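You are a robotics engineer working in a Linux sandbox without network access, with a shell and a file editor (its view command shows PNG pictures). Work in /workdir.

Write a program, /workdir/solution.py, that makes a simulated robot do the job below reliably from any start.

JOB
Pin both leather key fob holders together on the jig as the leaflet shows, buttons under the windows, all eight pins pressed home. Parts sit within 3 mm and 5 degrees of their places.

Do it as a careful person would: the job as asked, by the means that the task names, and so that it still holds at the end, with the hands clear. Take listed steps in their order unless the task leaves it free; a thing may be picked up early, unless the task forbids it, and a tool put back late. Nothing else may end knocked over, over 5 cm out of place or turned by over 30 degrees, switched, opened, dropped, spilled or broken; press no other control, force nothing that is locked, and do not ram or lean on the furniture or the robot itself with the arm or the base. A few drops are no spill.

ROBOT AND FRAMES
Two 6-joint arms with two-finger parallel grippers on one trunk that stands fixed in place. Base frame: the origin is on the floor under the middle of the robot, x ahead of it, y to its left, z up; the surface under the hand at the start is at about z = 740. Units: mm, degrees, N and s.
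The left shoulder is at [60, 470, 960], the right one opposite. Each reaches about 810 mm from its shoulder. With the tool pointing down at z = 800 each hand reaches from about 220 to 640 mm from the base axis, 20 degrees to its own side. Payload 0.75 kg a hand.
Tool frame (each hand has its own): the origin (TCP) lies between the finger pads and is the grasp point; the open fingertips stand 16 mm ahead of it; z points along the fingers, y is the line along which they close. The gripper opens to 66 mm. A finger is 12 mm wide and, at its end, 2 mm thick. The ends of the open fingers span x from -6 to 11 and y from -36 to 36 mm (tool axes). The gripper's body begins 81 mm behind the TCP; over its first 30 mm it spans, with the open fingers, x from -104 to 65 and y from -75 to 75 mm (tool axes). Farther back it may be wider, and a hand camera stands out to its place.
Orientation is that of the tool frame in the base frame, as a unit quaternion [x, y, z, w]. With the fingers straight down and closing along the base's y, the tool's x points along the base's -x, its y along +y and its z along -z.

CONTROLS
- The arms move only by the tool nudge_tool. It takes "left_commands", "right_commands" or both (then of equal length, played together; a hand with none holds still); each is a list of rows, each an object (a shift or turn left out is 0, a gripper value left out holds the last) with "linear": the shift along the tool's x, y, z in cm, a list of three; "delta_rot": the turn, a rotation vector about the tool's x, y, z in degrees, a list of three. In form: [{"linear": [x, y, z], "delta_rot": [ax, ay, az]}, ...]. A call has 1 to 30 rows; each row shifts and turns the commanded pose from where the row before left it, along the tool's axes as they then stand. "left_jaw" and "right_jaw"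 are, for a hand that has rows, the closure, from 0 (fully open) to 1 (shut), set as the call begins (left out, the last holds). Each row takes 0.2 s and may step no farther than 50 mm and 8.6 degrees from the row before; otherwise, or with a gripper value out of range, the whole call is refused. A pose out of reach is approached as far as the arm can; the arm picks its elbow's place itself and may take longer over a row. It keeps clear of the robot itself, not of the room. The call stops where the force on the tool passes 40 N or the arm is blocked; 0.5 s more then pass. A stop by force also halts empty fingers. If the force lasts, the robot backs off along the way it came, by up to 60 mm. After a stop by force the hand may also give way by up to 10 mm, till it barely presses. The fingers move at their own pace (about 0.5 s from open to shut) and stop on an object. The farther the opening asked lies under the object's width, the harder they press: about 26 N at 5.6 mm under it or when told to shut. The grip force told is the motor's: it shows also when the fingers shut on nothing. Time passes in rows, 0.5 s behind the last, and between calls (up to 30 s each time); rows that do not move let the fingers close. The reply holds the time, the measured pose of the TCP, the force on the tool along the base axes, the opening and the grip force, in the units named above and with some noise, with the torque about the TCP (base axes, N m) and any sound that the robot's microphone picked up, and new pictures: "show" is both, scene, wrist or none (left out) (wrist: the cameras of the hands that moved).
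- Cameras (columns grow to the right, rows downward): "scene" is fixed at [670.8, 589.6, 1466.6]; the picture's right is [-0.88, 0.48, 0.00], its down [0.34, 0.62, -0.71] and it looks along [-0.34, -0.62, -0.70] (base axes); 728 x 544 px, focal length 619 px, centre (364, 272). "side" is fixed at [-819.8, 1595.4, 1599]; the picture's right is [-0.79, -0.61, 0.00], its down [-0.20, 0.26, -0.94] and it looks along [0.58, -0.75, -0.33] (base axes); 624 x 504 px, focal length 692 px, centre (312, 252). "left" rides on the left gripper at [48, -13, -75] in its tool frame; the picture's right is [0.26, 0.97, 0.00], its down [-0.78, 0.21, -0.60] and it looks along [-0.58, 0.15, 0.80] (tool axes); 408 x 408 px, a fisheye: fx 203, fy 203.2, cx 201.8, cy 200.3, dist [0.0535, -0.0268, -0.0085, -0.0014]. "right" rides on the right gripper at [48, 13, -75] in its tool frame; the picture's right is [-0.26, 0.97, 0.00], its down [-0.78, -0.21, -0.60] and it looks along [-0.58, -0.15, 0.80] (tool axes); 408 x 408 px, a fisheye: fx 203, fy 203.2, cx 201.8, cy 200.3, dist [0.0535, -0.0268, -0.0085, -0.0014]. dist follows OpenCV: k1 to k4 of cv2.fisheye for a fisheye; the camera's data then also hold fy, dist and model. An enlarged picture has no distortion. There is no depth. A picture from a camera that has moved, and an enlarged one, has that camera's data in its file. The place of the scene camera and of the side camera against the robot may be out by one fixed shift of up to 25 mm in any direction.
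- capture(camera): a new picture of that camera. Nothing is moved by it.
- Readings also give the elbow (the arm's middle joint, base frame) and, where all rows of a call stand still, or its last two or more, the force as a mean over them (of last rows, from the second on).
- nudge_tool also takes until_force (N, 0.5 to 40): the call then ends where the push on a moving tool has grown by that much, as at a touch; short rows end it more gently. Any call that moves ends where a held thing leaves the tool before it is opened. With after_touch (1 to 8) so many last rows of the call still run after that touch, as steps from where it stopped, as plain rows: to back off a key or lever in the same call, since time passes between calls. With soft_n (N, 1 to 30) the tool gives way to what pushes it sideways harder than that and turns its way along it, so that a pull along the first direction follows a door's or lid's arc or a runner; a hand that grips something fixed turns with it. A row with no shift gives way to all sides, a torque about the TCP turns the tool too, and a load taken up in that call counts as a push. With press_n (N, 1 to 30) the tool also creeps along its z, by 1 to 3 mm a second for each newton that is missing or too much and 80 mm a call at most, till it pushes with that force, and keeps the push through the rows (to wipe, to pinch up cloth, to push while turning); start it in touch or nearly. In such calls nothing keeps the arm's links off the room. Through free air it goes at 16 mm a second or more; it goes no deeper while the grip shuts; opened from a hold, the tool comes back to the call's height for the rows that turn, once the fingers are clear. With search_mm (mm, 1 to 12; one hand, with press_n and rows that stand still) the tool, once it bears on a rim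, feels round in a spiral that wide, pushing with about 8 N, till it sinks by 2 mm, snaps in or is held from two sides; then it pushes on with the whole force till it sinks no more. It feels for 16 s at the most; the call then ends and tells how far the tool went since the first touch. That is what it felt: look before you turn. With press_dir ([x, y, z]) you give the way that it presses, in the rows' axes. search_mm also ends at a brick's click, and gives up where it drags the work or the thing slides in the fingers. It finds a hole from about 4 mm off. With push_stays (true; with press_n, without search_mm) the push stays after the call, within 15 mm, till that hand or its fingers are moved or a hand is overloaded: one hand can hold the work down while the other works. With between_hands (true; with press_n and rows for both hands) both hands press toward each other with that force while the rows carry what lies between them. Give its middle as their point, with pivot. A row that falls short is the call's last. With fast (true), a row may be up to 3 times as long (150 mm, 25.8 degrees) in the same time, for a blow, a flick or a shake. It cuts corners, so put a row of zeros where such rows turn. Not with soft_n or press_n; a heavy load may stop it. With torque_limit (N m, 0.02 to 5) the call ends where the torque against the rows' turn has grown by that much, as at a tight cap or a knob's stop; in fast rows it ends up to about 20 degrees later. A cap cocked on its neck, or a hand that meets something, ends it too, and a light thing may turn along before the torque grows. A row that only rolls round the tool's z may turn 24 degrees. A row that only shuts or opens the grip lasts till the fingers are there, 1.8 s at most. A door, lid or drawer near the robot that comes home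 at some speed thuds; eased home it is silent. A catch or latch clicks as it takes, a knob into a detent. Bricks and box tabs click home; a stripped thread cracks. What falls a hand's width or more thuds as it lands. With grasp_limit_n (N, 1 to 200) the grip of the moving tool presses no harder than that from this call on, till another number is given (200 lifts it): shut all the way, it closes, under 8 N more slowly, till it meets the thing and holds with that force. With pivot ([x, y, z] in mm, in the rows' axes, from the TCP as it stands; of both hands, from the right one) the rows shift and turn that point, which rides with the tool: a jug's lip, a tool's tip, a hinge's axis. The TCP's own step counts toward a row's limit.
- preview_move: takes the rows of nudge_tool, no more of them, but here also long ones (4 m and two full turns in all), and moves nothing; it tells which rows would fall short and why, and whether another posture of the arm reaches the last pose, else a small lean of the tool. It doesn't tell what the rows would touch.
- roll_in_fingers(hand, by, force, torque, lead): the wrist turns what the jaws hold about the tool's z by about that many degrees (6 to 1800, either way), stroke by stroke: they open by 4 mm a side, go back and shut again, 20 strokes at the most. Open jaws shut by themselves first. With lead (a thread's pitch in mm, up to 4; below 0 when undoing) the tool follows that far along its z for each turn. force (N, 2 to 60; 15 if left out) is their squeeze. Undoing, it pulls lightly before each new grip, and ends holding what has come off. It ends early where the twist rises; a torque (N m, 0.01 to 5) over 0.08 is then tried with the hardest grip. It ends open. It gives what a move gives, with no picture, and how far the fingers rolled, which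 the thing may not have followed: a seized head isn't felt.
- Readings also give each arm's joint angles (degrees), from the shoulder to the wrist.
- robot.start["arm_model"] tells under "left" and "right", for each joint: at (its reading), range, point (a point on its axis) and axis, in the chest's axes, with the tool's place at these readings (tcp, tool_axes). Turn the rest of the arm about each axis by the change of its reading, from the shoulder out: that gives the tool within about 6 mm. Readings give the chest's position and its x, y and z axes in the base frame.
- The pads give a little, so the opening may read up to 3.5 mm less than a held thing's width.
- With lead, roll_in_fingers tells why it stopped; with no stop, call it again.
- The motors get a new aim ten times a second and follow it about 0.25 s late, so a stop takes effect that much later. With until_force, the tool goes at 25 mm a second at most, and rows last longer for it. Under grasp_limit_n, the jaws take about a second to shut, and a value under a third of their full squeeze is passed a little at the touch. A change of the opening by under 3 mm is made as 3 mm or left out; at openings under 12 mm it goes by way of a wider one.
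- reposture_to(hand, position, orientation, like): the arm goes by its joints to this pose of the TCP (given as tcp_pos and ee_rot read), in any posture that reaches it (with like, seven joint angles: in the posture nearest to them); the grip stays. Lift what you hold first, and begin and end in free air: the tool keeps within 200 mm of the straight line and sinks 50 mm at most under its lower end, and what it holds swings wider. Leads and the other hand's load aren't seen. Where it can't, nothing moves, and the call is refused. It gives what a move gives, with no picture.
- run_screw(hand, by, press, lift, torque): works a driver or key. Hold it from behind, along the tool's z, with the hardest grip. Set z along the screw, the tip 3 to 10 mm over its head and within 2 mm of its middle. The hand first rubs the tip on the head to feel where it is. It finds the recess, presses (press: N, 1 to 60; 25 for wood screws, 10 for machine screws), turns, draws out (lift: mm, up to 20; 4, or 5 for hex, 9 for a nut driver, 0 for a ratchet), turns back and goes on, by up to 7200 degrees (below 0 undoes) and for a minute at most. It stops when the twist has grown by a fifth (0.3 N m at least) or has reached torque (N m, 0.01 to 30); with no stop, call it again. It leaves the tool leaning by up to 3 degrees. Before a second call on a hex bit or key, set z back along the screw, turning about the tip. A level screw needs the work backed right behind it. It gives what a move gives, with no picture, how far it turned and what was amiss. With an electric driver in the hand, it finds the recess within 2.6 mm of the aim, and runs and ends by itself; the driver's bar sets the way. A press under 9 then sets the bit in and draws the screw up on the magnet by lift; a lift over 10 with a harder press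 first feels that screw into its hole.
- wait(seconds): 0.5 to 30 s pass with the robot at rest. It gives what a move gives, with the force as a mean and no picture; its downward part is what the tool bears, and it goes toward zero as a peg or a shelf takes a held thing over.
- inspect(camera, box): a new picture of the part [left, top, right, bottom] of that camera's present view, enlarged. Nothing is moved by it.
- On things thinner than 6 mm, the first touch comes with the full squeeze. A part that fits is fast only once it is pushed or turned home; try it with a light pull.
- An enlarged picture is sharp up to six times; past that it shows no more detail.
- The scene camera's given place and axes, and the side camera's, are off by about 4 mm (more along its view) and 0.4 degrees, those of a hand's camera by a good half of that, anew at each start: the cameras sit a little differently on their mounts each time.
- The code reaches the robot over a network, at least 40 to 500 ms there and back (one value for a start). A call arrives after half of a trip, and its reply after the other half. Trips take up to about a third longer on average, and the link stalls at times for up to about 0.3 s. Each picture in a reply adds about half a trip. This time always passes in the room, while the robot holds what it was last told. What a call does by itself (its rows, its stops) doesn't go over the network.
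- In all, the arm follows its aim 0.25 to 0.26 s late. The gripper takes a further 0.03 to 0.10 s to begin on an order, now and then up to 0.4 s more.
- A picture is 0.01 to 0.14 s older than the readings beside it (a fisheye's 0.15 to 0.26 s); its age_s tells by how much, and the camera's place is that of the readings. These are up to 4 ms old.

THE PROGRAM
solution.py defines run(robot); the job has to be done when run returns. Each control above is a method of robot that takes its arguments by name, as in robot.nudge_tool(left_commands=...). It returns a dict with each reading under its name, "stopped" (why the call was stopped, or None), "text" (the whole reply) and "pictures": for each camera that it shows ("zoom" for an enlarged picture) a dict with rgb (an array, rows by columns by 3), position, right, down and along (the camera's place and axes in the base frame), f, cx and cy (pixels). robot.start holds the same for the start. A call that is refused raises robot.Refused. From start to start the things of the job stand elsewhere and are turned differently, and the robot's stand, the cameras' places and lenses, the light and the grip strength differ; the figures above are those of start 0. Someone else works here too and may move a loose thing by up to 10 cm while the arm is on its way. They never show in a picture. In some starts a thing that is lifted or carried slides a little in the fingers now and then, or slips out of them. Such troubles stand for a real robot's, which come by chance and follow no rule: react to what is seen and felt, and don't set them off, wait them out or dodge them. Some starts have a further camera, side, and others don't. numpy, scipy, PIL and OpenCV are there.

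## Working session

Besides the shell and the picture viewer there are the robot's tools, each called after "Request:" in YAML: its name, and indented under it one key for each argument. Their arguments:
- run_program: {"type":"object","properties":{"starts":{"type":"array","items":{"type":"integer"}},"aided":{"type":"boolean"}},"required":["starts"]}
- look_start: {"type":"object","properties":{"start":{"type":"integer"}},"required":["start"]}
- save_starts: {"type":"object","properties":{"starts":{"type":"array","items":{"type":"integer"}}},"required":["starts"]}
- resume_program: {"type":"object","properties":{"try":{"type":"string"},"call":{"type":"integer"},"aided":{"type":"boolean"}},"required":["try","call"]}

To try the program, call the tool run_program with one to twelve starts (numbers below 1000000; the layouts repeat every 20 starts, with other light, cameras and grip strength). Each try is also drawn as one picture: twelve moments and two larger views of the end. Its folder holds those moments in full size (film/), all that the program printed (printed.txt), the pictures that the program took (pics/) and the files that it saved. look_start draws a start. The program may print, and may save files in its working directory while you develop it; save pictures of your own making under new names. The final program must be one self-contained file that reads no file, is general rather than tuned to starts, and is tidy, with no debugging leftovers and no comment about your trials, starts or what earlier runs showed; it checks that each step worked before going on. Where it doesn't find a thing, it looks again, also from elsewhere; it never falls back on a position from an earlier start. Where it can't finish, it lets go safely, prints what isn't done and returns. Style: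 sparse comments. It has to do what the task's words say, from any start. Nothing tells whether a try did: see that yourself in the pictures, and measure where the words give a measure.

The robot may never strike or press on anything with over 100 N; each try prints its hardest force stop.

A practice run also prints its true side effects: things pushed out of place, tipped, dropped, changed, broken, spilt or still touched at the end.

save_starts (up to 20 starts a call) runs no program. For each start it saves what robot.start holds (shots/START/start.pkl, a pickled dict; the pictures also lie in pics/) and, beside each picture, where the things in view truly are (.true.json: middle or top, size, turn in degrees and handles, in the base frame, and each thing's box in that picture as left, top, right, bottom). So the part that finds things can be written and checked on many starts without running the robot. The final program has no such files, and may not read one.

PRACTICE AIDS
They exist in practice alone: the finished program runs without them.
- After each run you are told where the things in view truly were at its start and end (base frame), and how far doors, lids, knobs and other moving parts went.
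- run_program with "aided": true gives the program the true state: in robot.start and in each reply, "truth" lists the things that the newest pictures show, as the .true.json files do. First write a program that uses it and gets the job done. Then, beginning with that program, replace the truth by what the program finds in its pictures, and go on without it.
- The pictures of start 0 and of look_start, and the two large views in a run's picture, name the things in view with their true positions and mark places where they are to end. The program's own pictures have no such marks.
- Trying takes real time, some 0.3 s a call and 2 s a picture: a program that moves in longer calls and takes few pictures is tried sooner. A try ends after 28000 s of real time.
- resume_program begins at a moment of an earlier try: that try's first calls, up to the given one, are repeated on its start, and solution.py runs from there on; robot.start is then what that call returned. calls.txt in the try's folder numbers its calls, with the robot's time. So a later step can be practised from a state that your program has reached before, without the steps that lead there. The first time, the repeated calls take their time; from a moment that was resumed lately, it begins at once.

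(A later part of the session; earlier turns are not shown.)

```bash
cd /workdir; python3 -c "
import pickle, json
s=pickle.load(open('shots/0/start.pkl','rb'))
for k,v in s.items():
    if k=='pictures':
        for c,p in v.items(): print(c,{a:(b if a!='rgb' else b.shape) for a,b in p.items()})
    else: print(k, v)
for i in range(20):
    t=json.load(open(f'shots/{i}/pics/000_scene.true.json'))
    print('START',i)
    for o in t['things']: print('  ',o['name'],o['centre'],o['size'],o['yaw'],o['tilt'],o['foot_top_z'])
"; python3 -c "
import numpy, scipy, cv2, PIL; print(numpy.__version__, scipy.__version__, cv2.__version__, PIL.__version__)
try:
    import matplotlib; print(matplotlib.__version__)
except Exception as e: print(e)
"
```

```text
stopped None
text t: 0.0
left_tcp_pos: [327.8, 130.4, 1026.3]
left_ee_rot: [0.002, 1.0, 0.006, -0.006]
left_ft_force: [0.2, 0.5, -0.8]
left_torque: [-0.01, 0.02, 0.02]
left_finger_gap: 66.0
left_gripper_force: 0.1
left_joint angles: [51.7, 15.2, 0.0, 76.4, 0.1, 89.5, 51.5]
left_elbow: [144.1, 362.9, 1234.0]
right_tcp_pos: [313.0, -164.2, 1071.8]
right_ee_rot: [-0.001, 1.0, -0.006, -0.003]
right_ft_force: [-0.6, -0.2, 0.6]
right_torque: [-0.01, 0.02, -0.01]
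right_finger_gap: 66.0
right_gripper_force: 0.1
right_joint angles: [50.4, 7.9, 0.0, 77.7, -0.1, 95.1, 50.3]
right_elbow: [124.1, -393.0, 1249.1]
chest position: [-0.1, 0.0, 959.9]
chest axes: [[1.0, 0.0, 0.0], [0.0, 1.0, 0.0], [0.0, 0.0, 1.0]]
t 0.0
left_tcp_pos [327.8, 130.4, 1026.3]
left_ee_rot [0.002, 1.0, 0.006, -0.006]
left_ft_force [0.2, 0.5, -0.8]
left_torque [-0.01, 0.02, 0.02]
left_finger_gap 66.0
left_gripper_force 0.1
left_joint angles [51.7, 15.2, 0.0, 76.4, 0.1, 89.5, 51.5]
left_elbow [144.1, 362.9, 1234.0]
right_tcp_pos [313.0, -164.2, 1071.8]
right_ee_rot [-0.001, 1.0, -0.006, -0.003]
right_ft_force [-0.6, -0.2, 0.6]
right_torque [-0.01, 0.02, -0.01]
right_finger_gap 66.0
right_gripper_force 0.1
right_joint angles [50.4, 7.9, 0.0, 77.7, -0.1, 95.1, 50.3]
right_elbow [124.1, -393.0, 1249.1]
chest position [-0.1, 0.0, 959.9]
chest axes [[1.0, 0.0, 0.0], [0.0, 1.0, 0.0], [0.0, 0.0, 1.0]]
scene {'position': array([ 670.8,  589.6, 1466.6]), 'right': array([-0.8792,  0.4765,  0.    ]), 'down': array([ 0.3358,  0.6196, -0.7094]), 'along': array([-0.338 , -0.6237, -0.7048]), 'f': 619.3, 'cx': 364.0, 'cy': 272.0, 'age_s': 0.093, 'rgb': (544, 728, 3)}
right {'position': array([ 265.9, -149.6, 1145.8]), 'right': array([ 0.2536,  0.9673, -0.0132]), 'down': array([ 0.7806, -0.1965,  0.5935]), 'along': array([ 0.5714, -0.1607, -0.8047]), 'f': 203.0, 'cx': 201.8, 'cy': 200.3, 'fy': 203.2, 'dist': array([ 0.0535, -0.0268, -0.0085, -0.0014]), 'model': 'fisheye', 'age_s': 0.247, 'rgb': (408, 408, 3)}
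left {'position': array([ 280.7,  116. , 1101.4]), 'right': array([-0.2528,  0.9674,  0.0149]), 'down': array([0.783 , 0.1955, 0.5905]), 'along': array([ 0.5683,  0.1609, -0.807 ]), 'f': 203.0, 'cx': 201.8, 'cy': 200.3, 'fy': 203.2, 'dist': array([ 0.0535, -0.0268, -0.0085, -0.0014]), 'model': 'fisheye', 'age_s': 0.227, 'rgb': (408, 408, 3)}
side {'position': array([-819.8, 1595.4, 1599. ]), 'right': array([-0.7911, -0.6117,  0.    ]), 'down': array([-0.2042,  0.2641, -0.9426]), 'along': array([ 0.5766, -0.7457, -0.3339]), 'f': 692.4, 'cx': 312.0, 'cy': 252.0, 'age_s': 0.109, 'rgb': (504, 624, 3)}
arm_model {'left': {'at': [51.7, 15.16, 0.0, 76.37, 0.11, 89.46, 51.46], 'range': [[-175.0, 175.0], [-104.0, 70.0], [0.0, 0.0], [2.0, 178.0], [-175.0, 175.0], [-105.0, 126.0], [-175.0, 175.0]], 'point': [[60.0, 470.0, -48.0], [60.0, 470.0, 0.0], [60.0, 470.0, 0.0], [144.2, 363.3, 274.0], [268.1, 206.4, 268.6], [330.1, 128.0, 266.0], [328.8, 129.2, 161.3]], 'axis': [[0.0, 0.0, -1.0], [0.7848, 0.6197, 0.0], [0.0, 0.0, 0.0], [0.7848, 0.6197, 0.0], [-0.6195, 0.7845, 0.0267], [0.7848, 0.6198, -0.0019], [0.0122, -0.0123, 0.9999]], 'slides': [False, False, False, False, False, False, False], 'tcp': [327.7, 130.4, 66.3], 'tool_axes': [[-0.9999, 0.0034, 0.0114], [0.0035, 0.9999, 0.0123], [-0.0114, 0.0123, -0.9999]]}, 'right': {'at': [50.44, 7.95, 0.0, 77.75, -0.06, 95.14, 50.26], 'range': [[-175.0, 175.0], [-104.0, 70.0], [0.0, 0.0], [2.0, 178.0], [-175.0, 175.0], [-105.0, 126.0], [-175.0, 175.0]], 'point': [[60.0, -470.0, -48.1], [60.0, -470.0, 0.0], [60.0, -470.0, 0.0], [124.0, -392.5, 288.9], [251.0, -238.8, 303.9], [314.5, -161.9, 311.4], [313.6, -163.1, 206.7]], 'axis': [[0.0, 0.0, 1.0], [-0.771, 0.6369, 0.0], [0.0, 0.0, 0.0], [-0.771, 0.6369, 0.0], [0.6351, 0.7688, 0.0751], [-0.7709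, 0.6369, -0.001], [-0.0085, -0.0118, -0.9999]], 'slides': [False, False, False, False, False, False, False], 'tcp': [312.9, -164.3, 111.7], 'tool_axes': [[-1.0, -0.0022, 0.0077], [-0.0023, 0.9999, -0.0118], [-0.0077, -0.0118, -0.9999]]}}
START 0
   plain shell [505.0, 120.0, 763.0] [88.0, 58.0, 9.0] 0.0 0 [759.0, 767.0]
   car remote [557.0, -73.0, 761.0] [58.0, 35.0, 19.0] 94.0 0 [752.0, 771.0]
   ring welt [489.0, 208.0, 761.0] [121.0, 58.0, 5.0] 0.0 0 [759.0, 764.0]
   window shell [505.0, 296.0, 765.0] [88.0, 58.0, 12.0] 0.0 0 [759.0, 771.0]
   plain shell [505.0, -190.0, 763.0] [88.0, 58.0, 9.0] 0.0 0 [759.0, 767.0]
   car remote [363.0, -210.0, 761.0] [58.0, 35.0, 19.0] -68.0 0 [752.0, 771.0]
   ring welt [489.0, -278.0, 761.0] [121.0, 58.0, 5.0] 0.0 0 [759.0, 764.0]
   window shell [505.0, -366.0, 765.0] [88.0, 58.0, 12.0] 0.0 0 [759.0, 771.0]
   stitching pin [293.0, -10.0, 746.0] [12.0, 12.0, 41.0] 180.0 90 [738.0, 753.0]
   stitching pin [301.0, 251.0, 751.0] [12.0, 12.0, 41.0] -159.0 106 [738.0, 765.0]
   stitching pin [580.0, 147.0, 758.0] [12.0, 12.0, 41.0] 2.0 90 [750.0, 765.0]
   stitching pin [297.0, 12.0, 746.0] [12.0, 12.0, 41.0] -163.0 90 [738.0, 753.0]
   stitching pin [541.0, 2.0, 758.0] [12.0, 12.0, 41.0] 38.0 90 [750.0, 765.0]
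   stitching pin [369.0, -86.0, 758.0] [12.0, 12.0, 41.0] -91.0 90 [750.0, 765.0]
   stitching pin [605.0, -350.0, 746.0] [12.0, 12.0, 41.0] 79.0 90 [740.0, 752.0]
   stitching pin [287.0, -338.0, 746.0] [12.0, 12.0, 41.0] 180.0 90 [737.0, 754.0]
START 1
   plain shell [505.0, 120.0, 763.0] [88.0, 58.0, 9.0] 0.0 0 [759.0, 767.0]
   car remote [407.0, 118.0, 761.0] [58.0, 35.0, 19.0] 128.0 0 [752.0, 771.0]
   ring welt [488.0, 208.0, 761.0] [121.0, 58.0, 5.0] 0.0 0 [759.0, 764.0]
   window shell [505.0, 296.0, 765.0] [88.0, 58.0, 12.0] 0.0 0 [759.0, 771.0]
   plain shell [505.0, -190.0, 763.0] [88.0, 58.0, 9.0] 0.0 0 [759.0, 767.0]
   car remote [370.0, -185.0, 761.0] [58.0, 35.0, 19.0] 0.0 0 [752.0, 771.0]
   ring welt [489.0, -278.0, 761.0] [121.0, 58.0, 5.0] 0.0 0 [759.0, 764.0]
   window shell [505.0, -366.0, 765.0] [88.0, 58.0, 12.0] 0.0 0 [759.0, 771.0]
   stitching pin [325.0, -29.0, 758.0] [12.0, 12.0, 41.0] 43.0 90 [750.0, 765.0]
   stitching pin [295.0, -31.0, 746.0] [12.0, 12.0, 41.0] 76.0 90 [740.0, 752.0]
   stitching pin [377.0, 297.0, 758.0] [12.0, 12.0, 41.0] -39.0 90 [750.0, 765.0]
   stitching pin [321.0, 257.0, 758.0] [12.0, 12.0, 41.0] -34.0 90 [750.0, 765.0]
   stitching pin [350.0, -106.0, 758.0] [12.0, 12.0, 41.0] 59.0 90 [750.0, 765.0]
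   stitching pin [347.0, -221.0, 758.0] [12.0, 12.0, 41.0] 72.0 90 [750.0, 765.0]
   stitching pin [377.0, -224.0, 758.0] [12.0, 12.0, 41.0] 66.0 90 [750.0, 765.0]
   stitching pin [295.0, -311.0, 750.0] [12.0, 12.0, 41.0] -36.0 103 [738.0, 763.0]
START 2
   plain shell [555.0, 120.0, 763.0] [88.0, 58.0, 9.0] 0.0 0 [759.0, 767.0]
   car remote [615.0, -90.0, 761.0] [58.0, 35.0, 19.0] 153.0 0 [752.0, 771.0]
   ring welt [539.0, 208.0, 761.0] [121.0, 58.0, 5.0] 0.0 0 [759.0, 764.0]
   window shell [555.0, 296.0, 765.0] [88.0, 58.0, 12.0] 0.0 0 [759.0, 771.0]
   plain shell [555.0, -190.0, 763.0] [88.0, 58.0, 9.0] 0.0 0 [759.0, 767.0]
   car remote [448.0, -187.0, 761.0] [58.0, 35.0, 19.0] -21.0 0 [752.0, 771.0]
   ring welt [539.0, -278.0, 761.0] [121.0, 58.0, 5.0] 0.0 0 [759.0, 764.0]
   window shell [555.0, -366.0, 765.0] [88.0, 58.0, 12.0] 0.0 0 [759.0, 771.0]
   stitching pin [432.0, 302.0, 758.0] [12.0, 12.0, 41.0] 31.0 90 [752.0, 764.0]
   stitching pin [380.0, 340.0, 758.0] [12.0, 12.0, 41.0] 67.0 90 [752.0, 764.0]
   stitching pin [412.0, 149.0, 758.0] [12.0, 12.0, 41.0] -41.0 90 [752.0, 764.0]
   stitching pin [628.0, 280.0, 758.0] [12.0, 12.0, 41.0] 48.0 90 [752.0, 764.0]
   stitching pin [404.0, -130.0, 758.0] [12.0, 12.0, 41.0] 31.0 90 [752.0, 764.0]
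   stitching pin [441.0, -297.0, 758.0] [12.0, 12.0, 41.0] 105.0 90 [752.0, 764.0]
   stitching pin [413.0, -25.0, 758.0] [12.0, 12.0, 41.0] 98.0 90 [752.0, 764.0]
   stitching pin [376.0, -94.0, 758.0] [12.0, 12.0, 41.0] -16.0 90 [752.0, 764.0]
START 3
   plain shell [505.0, 120.0, 763.0] [88.0, 58.0, 9.0] 0.0 0 [759.0, 767.0]
   car remote [390.0, 112.0, 761.0] [58.0, 35.0, 19.0] -15.0 0 [752.0, 771.0]
   ring welt [489.0, 208.0, 761.0] [121.0, 58.0, 5.0] 0.0 0 [759.0, 764.0]
   window shell [505.0, 296.0, 765.0] [88.0, 58.0, 12.0] 0.0 0 [759.0, 771.0]
   plain shell [505.0, -190.0, 763.0] [88.0, 58.0, 9.0] 0.0 0 [759.0, 767.0]
   car remote [345.0, -66.0, 761.0] [58.0, 35.0, 19.0] -119.0 0 [752.0, 771.0]
   ring welt [489.0, -278.0, 761.0] [121.0, 58.0, 5.0] 0.0 0 [759.0, 764.0]
   window shell [505.0, -366.0, 765.0] [88.0, 58.0, 12.0] 0.0 0 [759.0, 771.0]
   stitching pin [343.0, 354.0, 751.0] [12.0, 12.0, 41.0] 85.0 104 [740.0, 762.0]
   stitching pin [411.0, 328.0, 758.0] [12.0, 12.0, 41.0] 5.0 90 [750.0, 765.0]
   stitching pin [283.0, 203.0, 746.0] [12.0, 12.0, 41.0] -121.0 90 [737.0, 754.0]
   stitching pin [403.0, 279.0, 758.0] [12.0, 12.0, 41.0] -73.0 90 [750.0, 765.0]
   stitching pin [599.0, -203.0, 746.0] [12.0, 12.0, 41.0] -76.0 90 [740.0, 752.0]
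   stitching pin [617.0, -331.0, 746.0] [12.0, 12.0, 41.0] -178.0 90 [737.0, 754.0]
   stitching pin [387.0, -206.0, 758.0] [12.0, 12.0, 41.0] 77.0 90 [750.0, 765.0]
   stitching pin [422.0, -405.0, 758.0] [12.0, 12.0, 41.0] -29.0 90 [750.0, 765.0]
START 4
   plain shell [505.0, 120.0, 763.0] [88.0, 58.0, 9.0] 0.0 0 [759.0, 767.0]
   car remote [421.0, 118.0, 761.0] [58.0, 35.0, 19.0] -105.0 0 [752.0, 771.0]
   ring welt [489.0, 208.0, 761.0] [121.0, 58.0, 5.0] 0.0 0 [759.0, 764.0]
   window shell [505.0, 296.0, 765.0] [88.0, 58.0, 12.0] 0.0 0 [759.0, 771.0]
   plain shell [505.0, -190.0, 763.0] [88.0, 58.0, 9.0] 0.0 0 [759.0, 767.0]
   car remote [396.0, -197.0, 761.0] [58.0, 35.0, 19.0] 78.0 0 [752.0, 771.0]
   ring welt [489.0, -278.0, 761.0] [121.0, 58.0, 5.0] 0.0 0 [759.0, 764.0]
   window shell [505.0, -366.0, 765.0] [88.0, 58.0, 12.0] 0.0 0 [759.0, 771.0]
   stitching pin [334.0, -116.0, 758.0] [12.0, 12.0, 41.0] -129.0 90 [752.0, 764.0]
   stitching pin [399.0, 266.0, 758.0] [12.0, 12.0, 41.0] 81.0 90 [752.0, 764.0]
   stitching pin [301.0, 59.0, 751.0] [12.0, 12.0, 41.0] 131.0 106 [740.0, 763.0]
   stitching pin [603.0, 246.0, 760.0] [12.0, 12.0, 41.0] 17.0 180 [740.0, 781.0]
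   stitching pin [570.0, -318.0, 758.0] [12.0, 12.0, 41.0] 86.0 90 [752.0, 764.0]
   stitching pin [370.0, -297.0, 758.0] [12.0, 12.0, 41.0] -84.0 90 [752.0, 764.0]
   stitching pin [394.0, -254.0, 758.0] [12.0, 12.0, 41.0] 108.0 90 [752.0, 764.0]
   stitching pin [320.0, -163.0, 758.0] [12.0, 12.0, 41.0] -172.0 90 [752.0, 764.0]
START 5
   plain shell [505.0, 120.0, 763.0] [88.0, 58.0, 9.0] 0.0 0 [759.0, 767.0]
   car remote [360.0, 133.0, 761.0] [58.0, 35.0, 19.0] 102.0 0 [752.0, 771.0]
   ring welt [489.0, 208.0, 761.0] [121.0, 58.0, 5.0] 0.0 0 [759.0, 764.0]
   window shell [505.0, 296.0, 765.0] [88.0, 58.0, 12.0] 0.0 0 [759.0, 771.0]
   plain shell [505.0, -190.0, 763.0] [88.0, 58.0, 9.0] 0.0 0 [759.0, 767.0]
   car remote [577.0, -25.0, 761.0] [58.0, 35.0, 19.0] -66.0 0 [752.0, 771.0]
   ring welt [489.0, -278.0, 761.0] [121.0, 58.0, 5.0] 0.0 0 [759.0, 764.0]
   window shell [505.0, -366.0, 765.0] [88.0, 58.0, 12.0] 0.0 0 [759.0, 771.0]
   stitching pin [439.0, 310.0, 758.0] [12.0, 12.0, 41.0] 68.0 90 [750.0, 765.0]
   stitching pin [303.0, 148.0, 758.0] [12.0, 12.0, 41.0] 85.0 90 [750.0, 765.0]
   stitching pin [588.0, 322.0, 752.0] [12.0, 12.0, 41.0] -6.0 108 [739.0, 765.0]
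   stitching pin [291.0, 33.0, 746.0] [12.0, 12.0, 41.0] 84.0 90 [740.0, 752.0]
   stitching pin [370.0, -109.0, 758.0] [12.0, 12.0, 41.0] 42.0 90 [750.0, 765.0]
   stitching pin [429.0, -203.0, 758.0] [12.0, 12.0, 41.0] -76.0 90 [750.0, 765.0]
   stitching pin [392.0, -331.0, 758.0] [12.0, 12.0, 41.0] 20.0 90 [750.0, 765.0]
   stitching pin [302.0, -180.0, 752.0] [12.0, 12.0, 41.0] -167.0 108 [738.0, 765.0]
START 6
   plain shell [505.0, 120.0, 763.0] [88.0, 58.0, 9.0] 0.0 0 [759.0, 767.0]
   car remote [353.0, 81.0, 761.0] [58.0, 35.0, 19.0] 109.0 0 [752.0, 771.0]
   ring welt [489.0, 208.0, 761.0] [121.0, 58.0, 5.0] 0.0 0 [759.0, 764.0]
   window shell [505.0, 296.0, 765.0] [88.0, 58.0, 12.0] 0.0 0 [759.0, 771.0]
   plain shell [505.0, -190.0, 763.0] [88.0, 58.0, 9.0] 0.0 0 [759.0, 767.0]
   car remote [584.0, 15.0, 761.0] [58.0, 35.0, 19.0] 51.0 0 [752.0, 771.0]
   ring welt [489.0, -278.0, 761.0] [121.0, 58.0, 5.0] 0.0 0 [759.0, 764.0]
   window shell [505.0, -366.0, 765.0] [88.0, 58.0, 12.0] 0.0 0 [759.0, 771.0]
   stitching pin [431.0, 304.0, 758.0] [12.0, 12.0, 41.0] 169.0 90 [752.0, 764.0]
   stitching pin [315.0, 21.0, 758.0] [12.0, 12.0, 41.0] 55.0 90 [752.0, 764.0]
   stitching pin [383.0, 305.0, 758.0] [12.0, 12.0, 41.0] -117.0 90 [752.0, 764.0]
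   stitching pin [313.0, 157.0, 758.0] [12.0, 12.0, 41.0] -158.0 90 [752.0, 764.0]
   stitching pin [384.0, -279.0, 758.0] [12.0, 12.0, 41.0] 98.0 90 [752.0, 764.0]
   stitching pin [435.0, -171.0, 758.0] [12.0, 12.0, 41.0] 115.0 90 [752.0, 764.0]
   stitching pin [359.0, -67.0, 758.0] [12.0, 12.0, 41.0] -32.0 90 [752.0, 764.0]
   stitching pin [593.0, -381.0, 746.0] [12.0, 12.0, 41.0] -93.0 90 [740.0, 752.0]
START 7
   plain shell [555.0, 70.0, 763.0] [88.0, 58.0, 9.0] 0.0 0 [759.0, 767.0]
   car remote [464.0, 81.0, 761.0] [58.0, 35.0, 19.0] -31.0 0 [752.0, 771.0]
   ring welt [539.0, 158.0, 761.0] [121.0, 58.0, 5.0] 0.0 0 [759.0, 764.0]
   window shell [555.0, 246.0, 765.0] [88.0, 58.0, 12.0] 0.0 0 [759.0, 771.0]
   plain shell [555.0, -240.0, 763.0] [88.0, 58.0, 9.0] 0.0 0 [759.0, 767.0]
   car remote [420.0, -235.0, 761.0] [58.0, 35.0, 19.0] 0.0 0 [752.0, 771.0]
   ring welt [539.0, -328.0, 761.0] [121.0, 58.0, 5.0] 0.0 0 [759.0, 764.0]
   window shell [555.0, -416.0, 765.0] [88.0, 58.0, 12.0] 0.0 0 [759.0, 771.0]
   stitching pin [346.0, 158.0, 758.0] [12.0, 12.0, 41.0] -158.0 90 [752.0, 764.0]
   stitching pin [487.0, 277.0, 758.0] [12.0, 12.0, 41.0] 70.0 90 [752.0, 764.0]
   stitching pin [327.0, 11.0, 746.0] [12.0, 12.0, 41.0] -8.0 90 [738.0, 753.0]
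   stitching pin [316.0, 98.0, 746.0] [12.0, 12.0, 41.0] 9.0 90 [738.0, 753.0]
   stitching pin [429.0, -336.0, 758.0] [12.0, 12.0, 41.0] 49.0 90 [752.0, 764.0]
   stitching pin [585.0, -148.0, 758.0] [12.0, 12.0, 41.0] 144.0 90 [752.0, 764.0]
   stitching pin [445.0, -385.0, 758.0] [12.0, 12.0, 41.0] 105.0 90 [752.0, 764.0]
   stitching pin [351.0, -281.0, 758.0] [12.0, 12.0, 41.0] 165.0 90 [752.0, 764.0]
START 8
   plain shell [505.0, 120.0, 763.0] [88.0, 58.0, 9.0] 0.0 0 [759.0, 767.0]
   car remote [358.0, 97.0, 761.0] [58.0, 35.0, 19.0] -76.0 0 [752.0, 771.0]
   ring welt [488.0, 208.0, 761.0] [121.0, 58.0, 5.0] 0.0 0 [759.0, 764.0]
   window shell [505.0, 296.0, 765.0] [88.0, 58.0, 12.0] 0.0 0 [759.0, 771.0]
   plain shell [505.0, -190.0, 763.0] [88.0, 58.0, 9.0] 0.0 0 [759.0, 767.0]
   car remote [348.0, -178.0, 761.0] [58.0, 35.0, 19.0] -74.0 0 [752.0, 771.0]
   ring welt [489.0, -278.0, 761.0] [121.0, 58.0, 5.0] 0.0 0 [759.0, 764.0]
   window shell [505.0, -366.0, 765.0] [88.0, 58.0, 12.0] 0.0 0 [759.0, 771.0]
   stitching pin [321.0, 227.0, 758.0] [12.0, 12.0, 41.0] 103.0 90 [752.0, 764.0]
   stitching pin [412.0, 337.0, 758.0] [12.0, 12.0, 41.0] 92.0 90 [752.0, 764.0]
   stitching pin [577.0, 200.0, 758.0] [12.0, 12.0, 41.0] -24.0 90 [752.0, 764.0]
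   stitching pin [457.0, 348.0, 752.0] [12.0, 12.0, 41.0] 110.0 108 [740.0, 764.0]
   stitching pin [344.0, -111.0, 758.0] [12.0, 12.0, 41.0] -83.0 90 [752.0, 764.0]
   stitching pin [430.0, -196.0, 758.0] [12.0, 12.0, 41.0] 17.0 90 [752.0, 764.0]
   stitching pin [437.0, -348.0, 758.0] [12.0, 12.0, 41.0] -21.0 90 [752.0, 764.0]
   stitching pin [315.0, -122.0, 758.0] [12.0, 12.0, 41.0] 161.0 90 [752.0, 764.0]
START 9
   plain shell [505.0, 70.0, 763.0] [88.0, 58.0, 9.0] 0.0 0 [759.0, 767.0]
   car remote [352.0, 61.0, 761.0] [58.0, 35.0, 19.0] -126.0 0 [752.0, 771.0]
   ring welt [489.0, 158.0, 761.0] [121.0, 58.0, 5.0] 0.0 0 [759.0, 764.0]
   window shell [505.0, 246.0, 765.0] [88.0, 58.0, 12.0] 0.0 0 [759.0, 771.0]
   plain shell [505.0, -240.0, 763.0] [88.0, 58.0, 9.0] 0.0 0 [759.0, 767.0]
   car remote [352.0, -255.0, 761.0] [58.0, 35.0, 19.0] 42.0 0 [752.0, 771.0]
   ring welt [489.0, -328.0, 761.0] [121.0, 58.0, 5.0] 0.0 0 [759.0, 764.0]
   window shell [505.0, -416.0, 765.0] [88.0, 58.0, 12.0] 0.0 0 [759.0, 771.0]
   stitching pin [396.0, 137.0, 758.0] [12.0, 12.0, 41.0] 38.0 90 [752.0, 764.0]
   stitching pin [329.0, 257.0, 758.0] [12.0, 12.0, 41.0] 55.0 90 [752.0, 764.0]
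   stitching pin [312.0, 138.0, 758.0] [12.0, 12.0, 41.0] 85.0 90 [752.0, 764.0]
   stitching pin [585.0, 298.0, 752.0] [12.0, 12.0, 41.0] 88.0 109 [740.0, 765.0]
   stitching pin [569.0, -270.0, 758.0] [12.0, 12.0, 41.0] 75.0 90 [752.0, 764.0]
   stitching pin [428.0, -240.0, 758.0] [12.0, 12.0, 41.0] 36.0 90 [752.0, 764.0]
   stitching pin [375.0, -333.0, 758.0] [12.0, 12.0, 41.0] -98.0 90 [752.0, 764.0]
   stitching pin [590.0, -443.0, 758.0] [12.0, 12.0, 41.0] 24.0 90 [752.0, 764.0]
START 10
   plain shell [505.0, 120.0, 763.0] [88.0, 58.0, 9.0] 0.0 0 [759.0, 767.0]
   car remote [352.0, 92.0, 761.0] [58.0, 35.0, 19.0] 175.0 0 [752.0, 771.0]
   ring welt [489.0, 208.0, 761.0] [121.0, 58.0, 5.0] 0.0 0 [759.0, 764.0]
   window shell [505.0, 296.0, 765.0] [88.0, 58.0, 12.0] 0.0 0 [759.0, 771.0]
   plain shell [505.0, -190.0, 763.0] [88.0, 58.0, 9.0] 0.0 0 [759.0, 767.0]
   car remote [344.0, -48.0, 761.0] [58.0, 35.0, 19.0] -89.0 0 [752.0, 771.0]
   ring welt [489.0, -278.0, 761.0] [121.0, 58.0, 5.0] 0.0 0 [759.0, 764.0]
   window shell [505.0, -366.0, 765.0] [88.0, 58.0, 12.0] 0.0 0 [759.0, 771.0]
   stitching pin [532.0, 355.0, 746.0] [12.0, 12.0, 41.0] -4.0 90 [740.0, 752.0]
   stitching pin [592.0, 257.0, 751.0] [12.0, 12.0, 41.0] -16.0 105 [740.0, 763.0]
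   stitching pin [317.0, 152.0, 758.0] [12.0, 12.0, 41.0] 5.0 90 [750.0, 765.0]
   stitching pin [358.0, 153.0, 758.0] [12.0, 12.0, 41.0] 45.0 90 [750.0, 765.0]
   stitching pin [573.0, -148.0, 758.0] [12.0, 12.0, 41.0] -108.0 90 [750.0, 765.0]
   stitching pin [439.0, -232.0, 758.0] [12.0, 12.0, 41.0] -93.0 90 [750.0, 765.0]
   stitching pin [594.0, -228.0, 746.0] [12.0, 12.0, 41.0] -11.0 90 [738.0, 753.0]
   stitching pin [324.0, -140.0, 758.0] [12.0, 12.0, 41.0] 8.0 90 [750.0, 765.0]
START 11
   plain shell [505.0, 120.0, 763.0] [88.0, 58.0, 9.0] 0.0 0 [759.0, 767.0]
   car remote [595.0, -29.0, 757.0] [58.0, 35.0, 19.0] -75.0 31 [736.0, 778.0]
   ring welt [489.0, 208.0, 761.0] [121.0, 58.0, 5.0] 0.0 0 [759.0, 764.0]
   window shell [505.0, 296.0, 765.0] [88.0, 58.0, 12.0] 0.0 0 [759.0, 771.0]
   plain shell [505.0, -190.0, 763.0] [88.0, 58.0, 9.0] 0.0 0 [759.0, 767.0]
   car remote [569.0, 44.0, 761.0] [58.0, 35.0, 19.0] 21.0 0 [752.0, 771.0]
   ring welt [489.0, -278.0, 761.0] [121.0, 58.0, 5.0] 0.0 0 [759.0, 764.0]
   window shell [505.0, -366.0, 765.0] [88.0, 58.0, 12.0] 0.0 0 [759.0, 771.0]
   stitching pin [326.0, 348.0, 752.0] [12.0, 12.0, 41.0] 74.0 108 [740.0, 764.0]
   stitching pin [588.0, 301.0, 752.0] [12.0, 12.0, 41.0] -28.0 108 [739.0, 765.0]
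   stitching pin [447.0, 348.0, 752.0] [12.0, 12.0, 41.0] 98.0 109 [740.0, 765.0]
   stitching pin [390.0, 331.0, 758.0] [12.0, 12.0, 41.0] 26.0 90 [750.0, 765.0]
   stitching pin [426.0, -212.0, 758.0] [12.0, 12.0, 41.0] 12.0 90 [750.0, 765.0]
   stitching pin [619.0, -306.0, 746.0] [12.0, 12.0, 41.0] -152.0 90 [738.0, 753.0]
   stitching pin [384.0, -299.0, 758.0] [12.0, 12.0, 41.0] -13.0 90 [750.0, 765.0]
   stitching pin [323.0, -157.0, 758.0] [12.0, 12.0, 41.0] 2.0 90 [750.0, 765.0]
START 12
   plain shell [505.0, 70.0, 763.0] [88.0, 58.0, 9.0] 0.0 0 [759.0, 767.0]
   car remote [348.0, 11.0, 761.0] [58.0, 35.0, 19.0] -13.0 0 [752.0, 771.0]
   ring welt [489.0, 158.0, 761.0] [121.0, 58.0, 5.0] 0.0 0 [759.0, 764.0]
   window shell [505.0, 246.0, 765.0] [88.0, 58.0, 12.0] 0.0 0 [759.0, 771.0]
   plain shell [505.0, -240.0, 763.0] [88.0, 58.0, 9.0] 0.0 0 [759.0, 767.0]
   car remote [347.0, -242.0, 761.0] [58.0, 35.0, 19.0] 56.0 0 [752.0, 771.0]
   ring welt [489.0, -328.0, 761.0] [121.0, 58.0, 5.0] 0.0 0 [759.0, 764.0]
   window shell [505.0, -416.0, 765.0] [88.0, 58.0, 12.0] 0.0 0 [759.0, 771.0]
   stitching pin [409.0, 212.0, 758.0] [12.0, 12.0, 41.0] 174.0 90 [752.0, 764.0]
   stitching pin [434.0, 244.0, 758.0] [12.0, 12.0, 41.0] 75.0 90 [752.0, 764.0]
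   stitching pin [396.0, 253.0, 758.0] [12.0, 12.0, 41.0] 84.0 90 [752.0, 764.0]
   stitching pin [291.0, 111.0, 746.0] [12.0, 12.0, 41.0] 146.0 90 [740.0, 752.0]
   stitching pin [588.0, -322.0, 752.0] [12.0, 12.0, 41.0] 0.0 109 [739.0, 765.0]
   stitching pin [557.0, -143.0, 758.0] [12.0, 12.0, 41.0] -57.0 90 [752.0, 764.0]
   stitching pin [419.0, -405.0, 758.0] [12.0, 12.0, 41.0] -150.0 90 [752.0, 764.0]
   stitching pin [298.0, -385.0, 746.0] [12.0, 12.0, 41.0] -178.0 90 [738.0, 753.0]
START 13
   plain shell [605.0, 120.0, 763.0] [88.0, 58.0, 9.0] 0.0 0 [759.0, 767.0]
   car remote [464.0, 141.0, 761.0] [58.0, 35.0, 19.0] -32.0 0 [752.0, 771.0]
   ring welt [589.0, 208.0, 761.0] [121.0, 58.0, 5.0] 0.0 0 [759.0, 764.0]
   window shell [605.0, 296.0, 765.0] [88.0, 58.0, 12.0] 0.0 0 [759.0, 771.0]
   plain shell [605.0, -190.0, 763.0] [88.0, 58.0, 9.0] 0.0 0 [759.0, 767.0]
   car remote [450.0, -98.0, 761.0] [58.0, 35.0, 19.0] 61.0 0 [752.0, 771.0]
   ring welt [589.0, -278.0, 761.0] [121.0, 58.0, 5.0] 0.0 0 [759.0, 764.0]
   window shell [605.0, -366.0, 765.0] [88.0, 58.0, 12.0] 0.0 0 [759.0, 771.0]
   stitching pin [732.0, 246.0, 746.0] [12.0, 12.0, 41.0] 95.0 90 [737.0, 754.0]
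   stitching pin [399.0, 55.0, 751.0] [12.0, 12.0, 41.0] 59.0 104 [740.0, 762.0]
   stitching pin [417.0, 250.0, 758.0] [12.0, 12.0, 41.0] -64.0 90 [751.0, 765.0]
   stitching pin [542.0, 288.0, 758.0] [12.0, 12.0, 41.0] -7.0 90 [750.0, 765.0]
   stitching pin [645.0, -97.0, 758.0] [12.0, 12.0, 41.0] -83.0 90 [750.0, 765.0]
   stitching pin [485.0, -279.0, 758.0] [12.0, 12.0, 41.0] -18.0 90 [750.0, 765.0]
   stitching pin [450.0, -191.0, 758.0] [12.0, 12.0, 41.0] 70.0 90 [750.0, 765.0]
   stitching pin [400.0, -112.0, 758.0] [12.0, 12.0, 41.0] -74.0 90 [750.0, 765.0]
START 14
   plain shell [555.0, 70.0, 763.0] [88.0, 58.0, 9.0] 0.0 0 [759.0, 767.0]
   car remote [440.0, 71.0, 761.0] [58.0, 35.0, 19.0] -46.0 0 [752.0, 771.0]
   ring welt [539.0, 158.0, 761.0] [121.0, 58.0, 5.0] 0.0 0 [759.0, 764.0]
   window shell [555.0, 246.0, 765.0] [88.0, 58.0, 12.0] 0.0 0 [759.0, 771.0]
   plain shell [555.0, -240.0, 763.0] [88.0, 58.0, 9.0] 0.0 0 [759.0, 767.0]
   car remote [420.0, -235.0, 761.0] [58.0, 35.0, 19.0] 0.0 0 [752.0, 771.0]
   ring welt [539.0, -328.0, 761.0] [121.0, 58.0, 5.0] 0.0 0 [759.0, 764.0]
   window shell [555.0, -416.0, 765.0] [88.0, 58.0, 12.0] 0.0 0 [759.0, 771.0]
   stitching pin [599.0, 340.0, 746.0] [12.0, 12.0, 41.0] 109.0 90 [738.0, 753.0]
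   stitching pin [354.0, -29.0, 756.0] [12.0, 12.0, 41.0] -163.0 123 [740.0, 773.0]
   stitching pin [373.0, 235.0, 758.0] [12.0, 12.0, 41.0] -30.0 90 [752.0, 764.0]
   stitching pin [621.0, 136.0, 758.0] [12.0, 12.0, 41.0] -48.0 90 [750.0, 765.0]
   stitching pin [425.0, -183.0, 758.0] [12.0, 12.0, 41.0] -45.0 90 [750.0, 765.0]
   stitching pin [621.0, -171.0, 758.0] [12.0, 12.0, 41.0] -98.0 90 [750.0, 765.0]
   stitching pin [412.0, -60.0, 758.0] [12.0, 12.0, 41.0] -92.0 90 [750.0, 765.0]
   stitching pin [360.0, -411.0, 758.0] [12.0, 12.0, 41.0] -43.0 90 [750.0, 765.0]
START 15
   plain shell [505.0, 70.0, 763.0] [88.0, 58.0, 9.0] 0.0 0 [759.0, 767.0]
   car remote [390.0, 90.0, 761.0] [58.0, 35.0, 19.0] 178.0 0 [752.0, 771.0]
   ring welt [489.0, 158.0, 761.0] [121.0, 58.0, 5.0] 0.0 0 [759.0, 764.0]
   window shell [505.0, 246.0, 765.0] [88.0, 58.0, 12.0] 0.0 0 [759.0, 771.0]
   plain shell [505.0, -240.0, 763.0] [88.0, 58.0, 9.0] 0.0 0 [759.0, 767.0]
   car remote [561.0, -112.0, 761.0] [58.0, 35.0, 19.0] -149.0 0 [752.0, 771.0]
   ring welt [489.0, -328.0, 761.0] [121.0, 58.0, 5.0] 0.0 0 [759.0, 764.0]
   window shell [505.0, -416.0, 765.0] [88.0, 58.0, 12.0] 0.0 0 [759.0, 771.0]
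   stitching pin [290.0, -130.0, 746.0] [12.0, 12.0, 41.0] 99.0 90 [740.0, 752.0]
   stitching pin [383.0, 259.0, 758.0] [12.0, 12.0, 41.0] -29.0 90 [752.0, 764.0]
   stitching pin [305.0, 49.0, 758.0] [12.0, 12.0, 41.0] 70.0 90 [752.0, 764.0]
   stitching pin [398.0, 162.0, 758.0] [12.0, 12.0, 41.0] -74.0 90 [752.0, 764.0]
   stitching pin [600.0, -169.0, 760.0] [12.0, 12.0, 41.0] 14.0 180 [740.0, 781.0]
   stitching pin [601.0, -256.0, 746.0] [12.0, 12.0, 41.0] -16.0 90 [737.0, 754.0]
   stitching pin [341.0, -239.0, 758.0] [12.0, 12.0, 41.0] -167.0 90 [752.0, 764.0]
   stitching pin [339.0, -167.0, 758.0] [12.0, 12.0, 41.0] -6.0 90 [752.0, 764.0]
START 16
   plain shell [555.0, 120.0, 763.0] [88.0, 58.0, 9.0] 0.0 0 [759.0, 767.0]
   car remote [420.0, 115.0, 761.0] [58.0, 35.0, 19.0] 0.0 0 [752.0, 771.0]
   ring welt [539.0, 208.0, 761.0] [121.0, 58.0, 5.0] 0.0 0 [759.0, 764.0]
   window shell [555.0, 296.0, 765.0] [88.0, 58.0, 12.0] 0.0 0 [759.0, 771.0]
   plain shell [555.0, -190.0, 763.0] [88.0, 58.0, 9.0] 0.0 0 [759.0, 767.0]
   car remote [618.0, -77.0, 761.0] [58.0, 35.0, 19.0] 67.0 0 [752.0, 771.0]
   ring welt [539.0, -278.0, 761.0] [121.0, 58.0, 5.0] 0.0 0 [759.0, 764.0]
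   window shell [555.0, -366.0, 765.0] [88.0, 58.0, 12.0] 0.0 0 [759.0, 771.0]
   stitching pin [427.0, 281.0, 758.0] [12.0, 12.0, 41.0] 96.0 90 [752.0, 764.0]
   stitching pin [477.0, 157.0, 758.0] [12.0, 12.0, 41.0] 157.0 90 [752.0, 764.0]
   stitching pin [434.0, 206.0, 758.0] [12.0, 12.0, 41.0] -96.0 90 [752.0, 764.0]
   stitching pin [352.0, 76.0, 755.0] [12.0, 12.0, 41.0] -171.0 117 [738.0, 771.0]
   stitching pin [627.0, -275.0, 758.0] [12.0, 12.0, 41.0] -120.0 90 [752.0, 764.0]
   stitching pin [488.0, -178.0, 758.0] [12.0, 12.0, 41.0] -91.0 90 [752.0, 764.0]
   stitching pin [625.0, -203.0, 758.0] [12.0, 12.0, 41.0] -18.0 90 [752.0, 764.0]
   stitching pin [488.0, -416.0, 758.0] [12.0, 12.0, 41.0] -164.0 90 [752.0, 764.0]
START 17
   plain shell [555.0, 120.0, 763.0] [88.0, 58.0, 9.0] 0.0 0 [759.0, 767.0]
   car remote [626.0, 5.0, 761.0] [58.0, 35.0, 19.0] 28.0 0 [752.0, 771.0]
   ring welt [539.0, 208.0, 761.0] [121.0, 58.0, 5.0] 0.0 0 [759.0, 764.0]
   window shell [555.0, 296.0, 765.0] [88.0, 58.0, 12.0] 0.0 0 [759.0, 771.0]
   plain shell [555.0, -190.0, 763.0] [88.0, 58.0, 9.0] 0.0 0 [759.0, 767.0]
   car remote [392.0, -160.0, 761.0] [58.0, 35.0, 19.0] -88.0 0 [752.0, 771.0]
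   ring welt [539.0, -278.0, 761.0] [121.0, 58.0, 5.0] 0.0 0 [759.0, 764.0]
   window shell [555.0, -366.0, 765.0] [88.0, 58.0, 12.0] 0.0 0 [759.0, 771.0]
   stitching pin [343.0, 269.0, 746.0] [12.0, 12.0, 41.0] -89.0 90 [740.0, 752.0]
   stitching pin [418.0, 341.0, 758.0] [12.0, 12.0, 41.0] 69.0 90 [752.0, 764.0]
   stitching pin [373.0, 20.0, 758.0] [12.0, 12.0, 41.0] -7.0 90 [752.0, 764.0]
   stitching pin [354.0, -38.0, 758.0] [12.0, 12.0, 41.0] 88.0 90 [752.0, 764.0]
   stitching pin [407.0, 5.0, 758.0] [12.0, 12.0, 41.0] 173.0 90 [752.0, 764.0]
   stitching pin [427.0, -348.0, 758.0] [12.0, 12.0, 41.0] -108.0 90 [752.0, 764.0]
   stitching pin [440.0, -283.0, 758.0] [12.0, 12.0, 41.0] -110.0 90 [752.0, 764.0]
   stitching pin [383.0, -400.0, 758.0] [12.0, 12.0, 41.0] 5.0 90 [752.0, 764.0]
START 18
   plain shell [505.0, 120.0, 763.0] [88.0, 58.0, 9.0] 0.0 0 [759.0, 767.0]
   car remote [577.0, 27.0, 761.0] [58.0, 35.0, 19.0] -173.0 0 [752.0, 771.0]
   ring welt [488.0, 208.0, 761.0] [121.0, 58.0, 5.0] 0.0 0 [759.0, 764.0]
   window shell [505.0, 296.0, 765.0] [88.0, 58.0, 12.0] 0.0 0 [759.0, 771.0]
   plain shell [505.0, -190.0, 763.0] [88.0, 58.0, 9.0] 0.0 0 [759.0, 767.0]
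   car remote [581.0, -98.0, 761.0] [58.0, 35.0, 19.0] -123.0 0 [752.0, 771.0]
   ring welt [489.0, -278.0, 761.0] [121.0, 58.0, 5.0] 0.0 0 [759.0, 764.0]
   window shell [505.0, -366.0, 765.0] [88.0, 58.0, 12.0] 0.0 0 [759.0, 771.0]
   stitching pin [323.0, -133.0, 758.0] [12.0, 12.0, 41.0] -28.0 90 [750.0, 765.0]
   stitching pin [298.0, 175.0, 758.0] [12.0, 12.0, 41.0] 55.0 90 [750.0, 765.0]
   stitching pin [307.0, 82.0, 758.0] [12.0, 12.0, 41.0] 11.0 90 [750.0, 765.0]
   stitching pin [375.0, 366.0, 746.0] [12.0, 12.0, 41.0] 35.0 90 [738.0, 753.0]
   stitching pin [371.0, -163.0, 758.0] [12.0, 12.0, 41.0] 27.0 90 [750.0, 765.0]
   stitching pin [401.0, -308.0, 758.0] [12.0, 12.0, 41.0] 63.0 90 [750.0, 765.0]
   stitching pin [438.0, -220.0, 758.0] [12.0, 12.0, 41.0] 13.0 90 [750.0, 765.0]
   stitching pin [382.0, -423.0, 758.0] [12.0, 12.0, 41.0] 3.0 90 [750.0, 765.0]
START 19
   plain shell [505.0, 120.0, 763.0] [88.0, 58.0, 9.0] 0.0 0 [759.0, 767.0]
   car remote [342.0, 79.0, 761.0] [58.0, 35.0, 19.0] -11.0 0 [752.0, 771.0]
   ring welt [489.0, 208.0, 761.0] [121.0, 58.0, 5.0] 0.0 0 [759.0, 764.0]
   window shell [505.0, 296.0, 765.0] [88.0, 58.0, 12.0] 0.0 0 [759.0, 771.0]
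   plain shell [505.0, -190.0, 763.0] [88.0, 58.0, 9.0] 0.0 0 [759.0, 767.0]
   car remote [370.0, -185.0, 761.0] [58.0, 35.0, 19.0] 0.0 0 [752.0, 771.0]
   ring welt [489.0, -278.0, 761.0] [121.0, 58.0, 5.0] 0.0 0 [759.0, 764.0]
   window shell [505.0, -366.0, 765.0] [88.0, 58.0, 12.0] 0.0 0 [759.0, 771.0]
   stitching pin [298.0, -26.0, 758.0] [12.0, 12.0, 41.0] -157.0 90 [752.0, 764.0]
   stitching pin [318.0, 386.0, 746.0] [12.0, 12.0, 41.0] -155.0 90 [738.0, 753.0]
   stitching pin [543.0, 352.0, 751.0] [12.0, 12.0, 41.0] 97.0 106 [740.0, 763.0]
   stitching pin [373.0, 226.0, 758.0] [12.0, 12.0, 41.0] -59.0 90 [752.0, 764.0]
   stitching pin [403.0, -282.0, 758.0] [12.0, 12.0, 41.0] -24.0 90 [752.0, 764.0]
   stitching pin [430.0, -219.0, 758.0] [12.0, 12.0, 41.0] 3.0 90 [752.0, 764.0]
   stitching pin [355.0, -55.0, 758.0] [12.0, 12.0, 41.0] 121.0 90 [752.0, 764.0]
   stitching pin [330.0, -391.0, 758.0] [12.0, 12.0, 41.0] 34.0 90 [752.0, 764.0]
2.3.5 1.16.1 4.12.0 12.3.0
No module named 'matplotlib'
```

```bash
cd /workdir; python3 -c "
from PIL import Image
for k in range(0,20,4):
    im=Image.new('RGB',(728*2,544*2))
    for j in range(4):
        im.paste(Image.open(f'shots/{k+j}/pics/000_scene.png'),((j%2)*728,(j//2)*544))
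    im.save(f'/tmp/m{k}.png')
"
```

```text
(no output)
```

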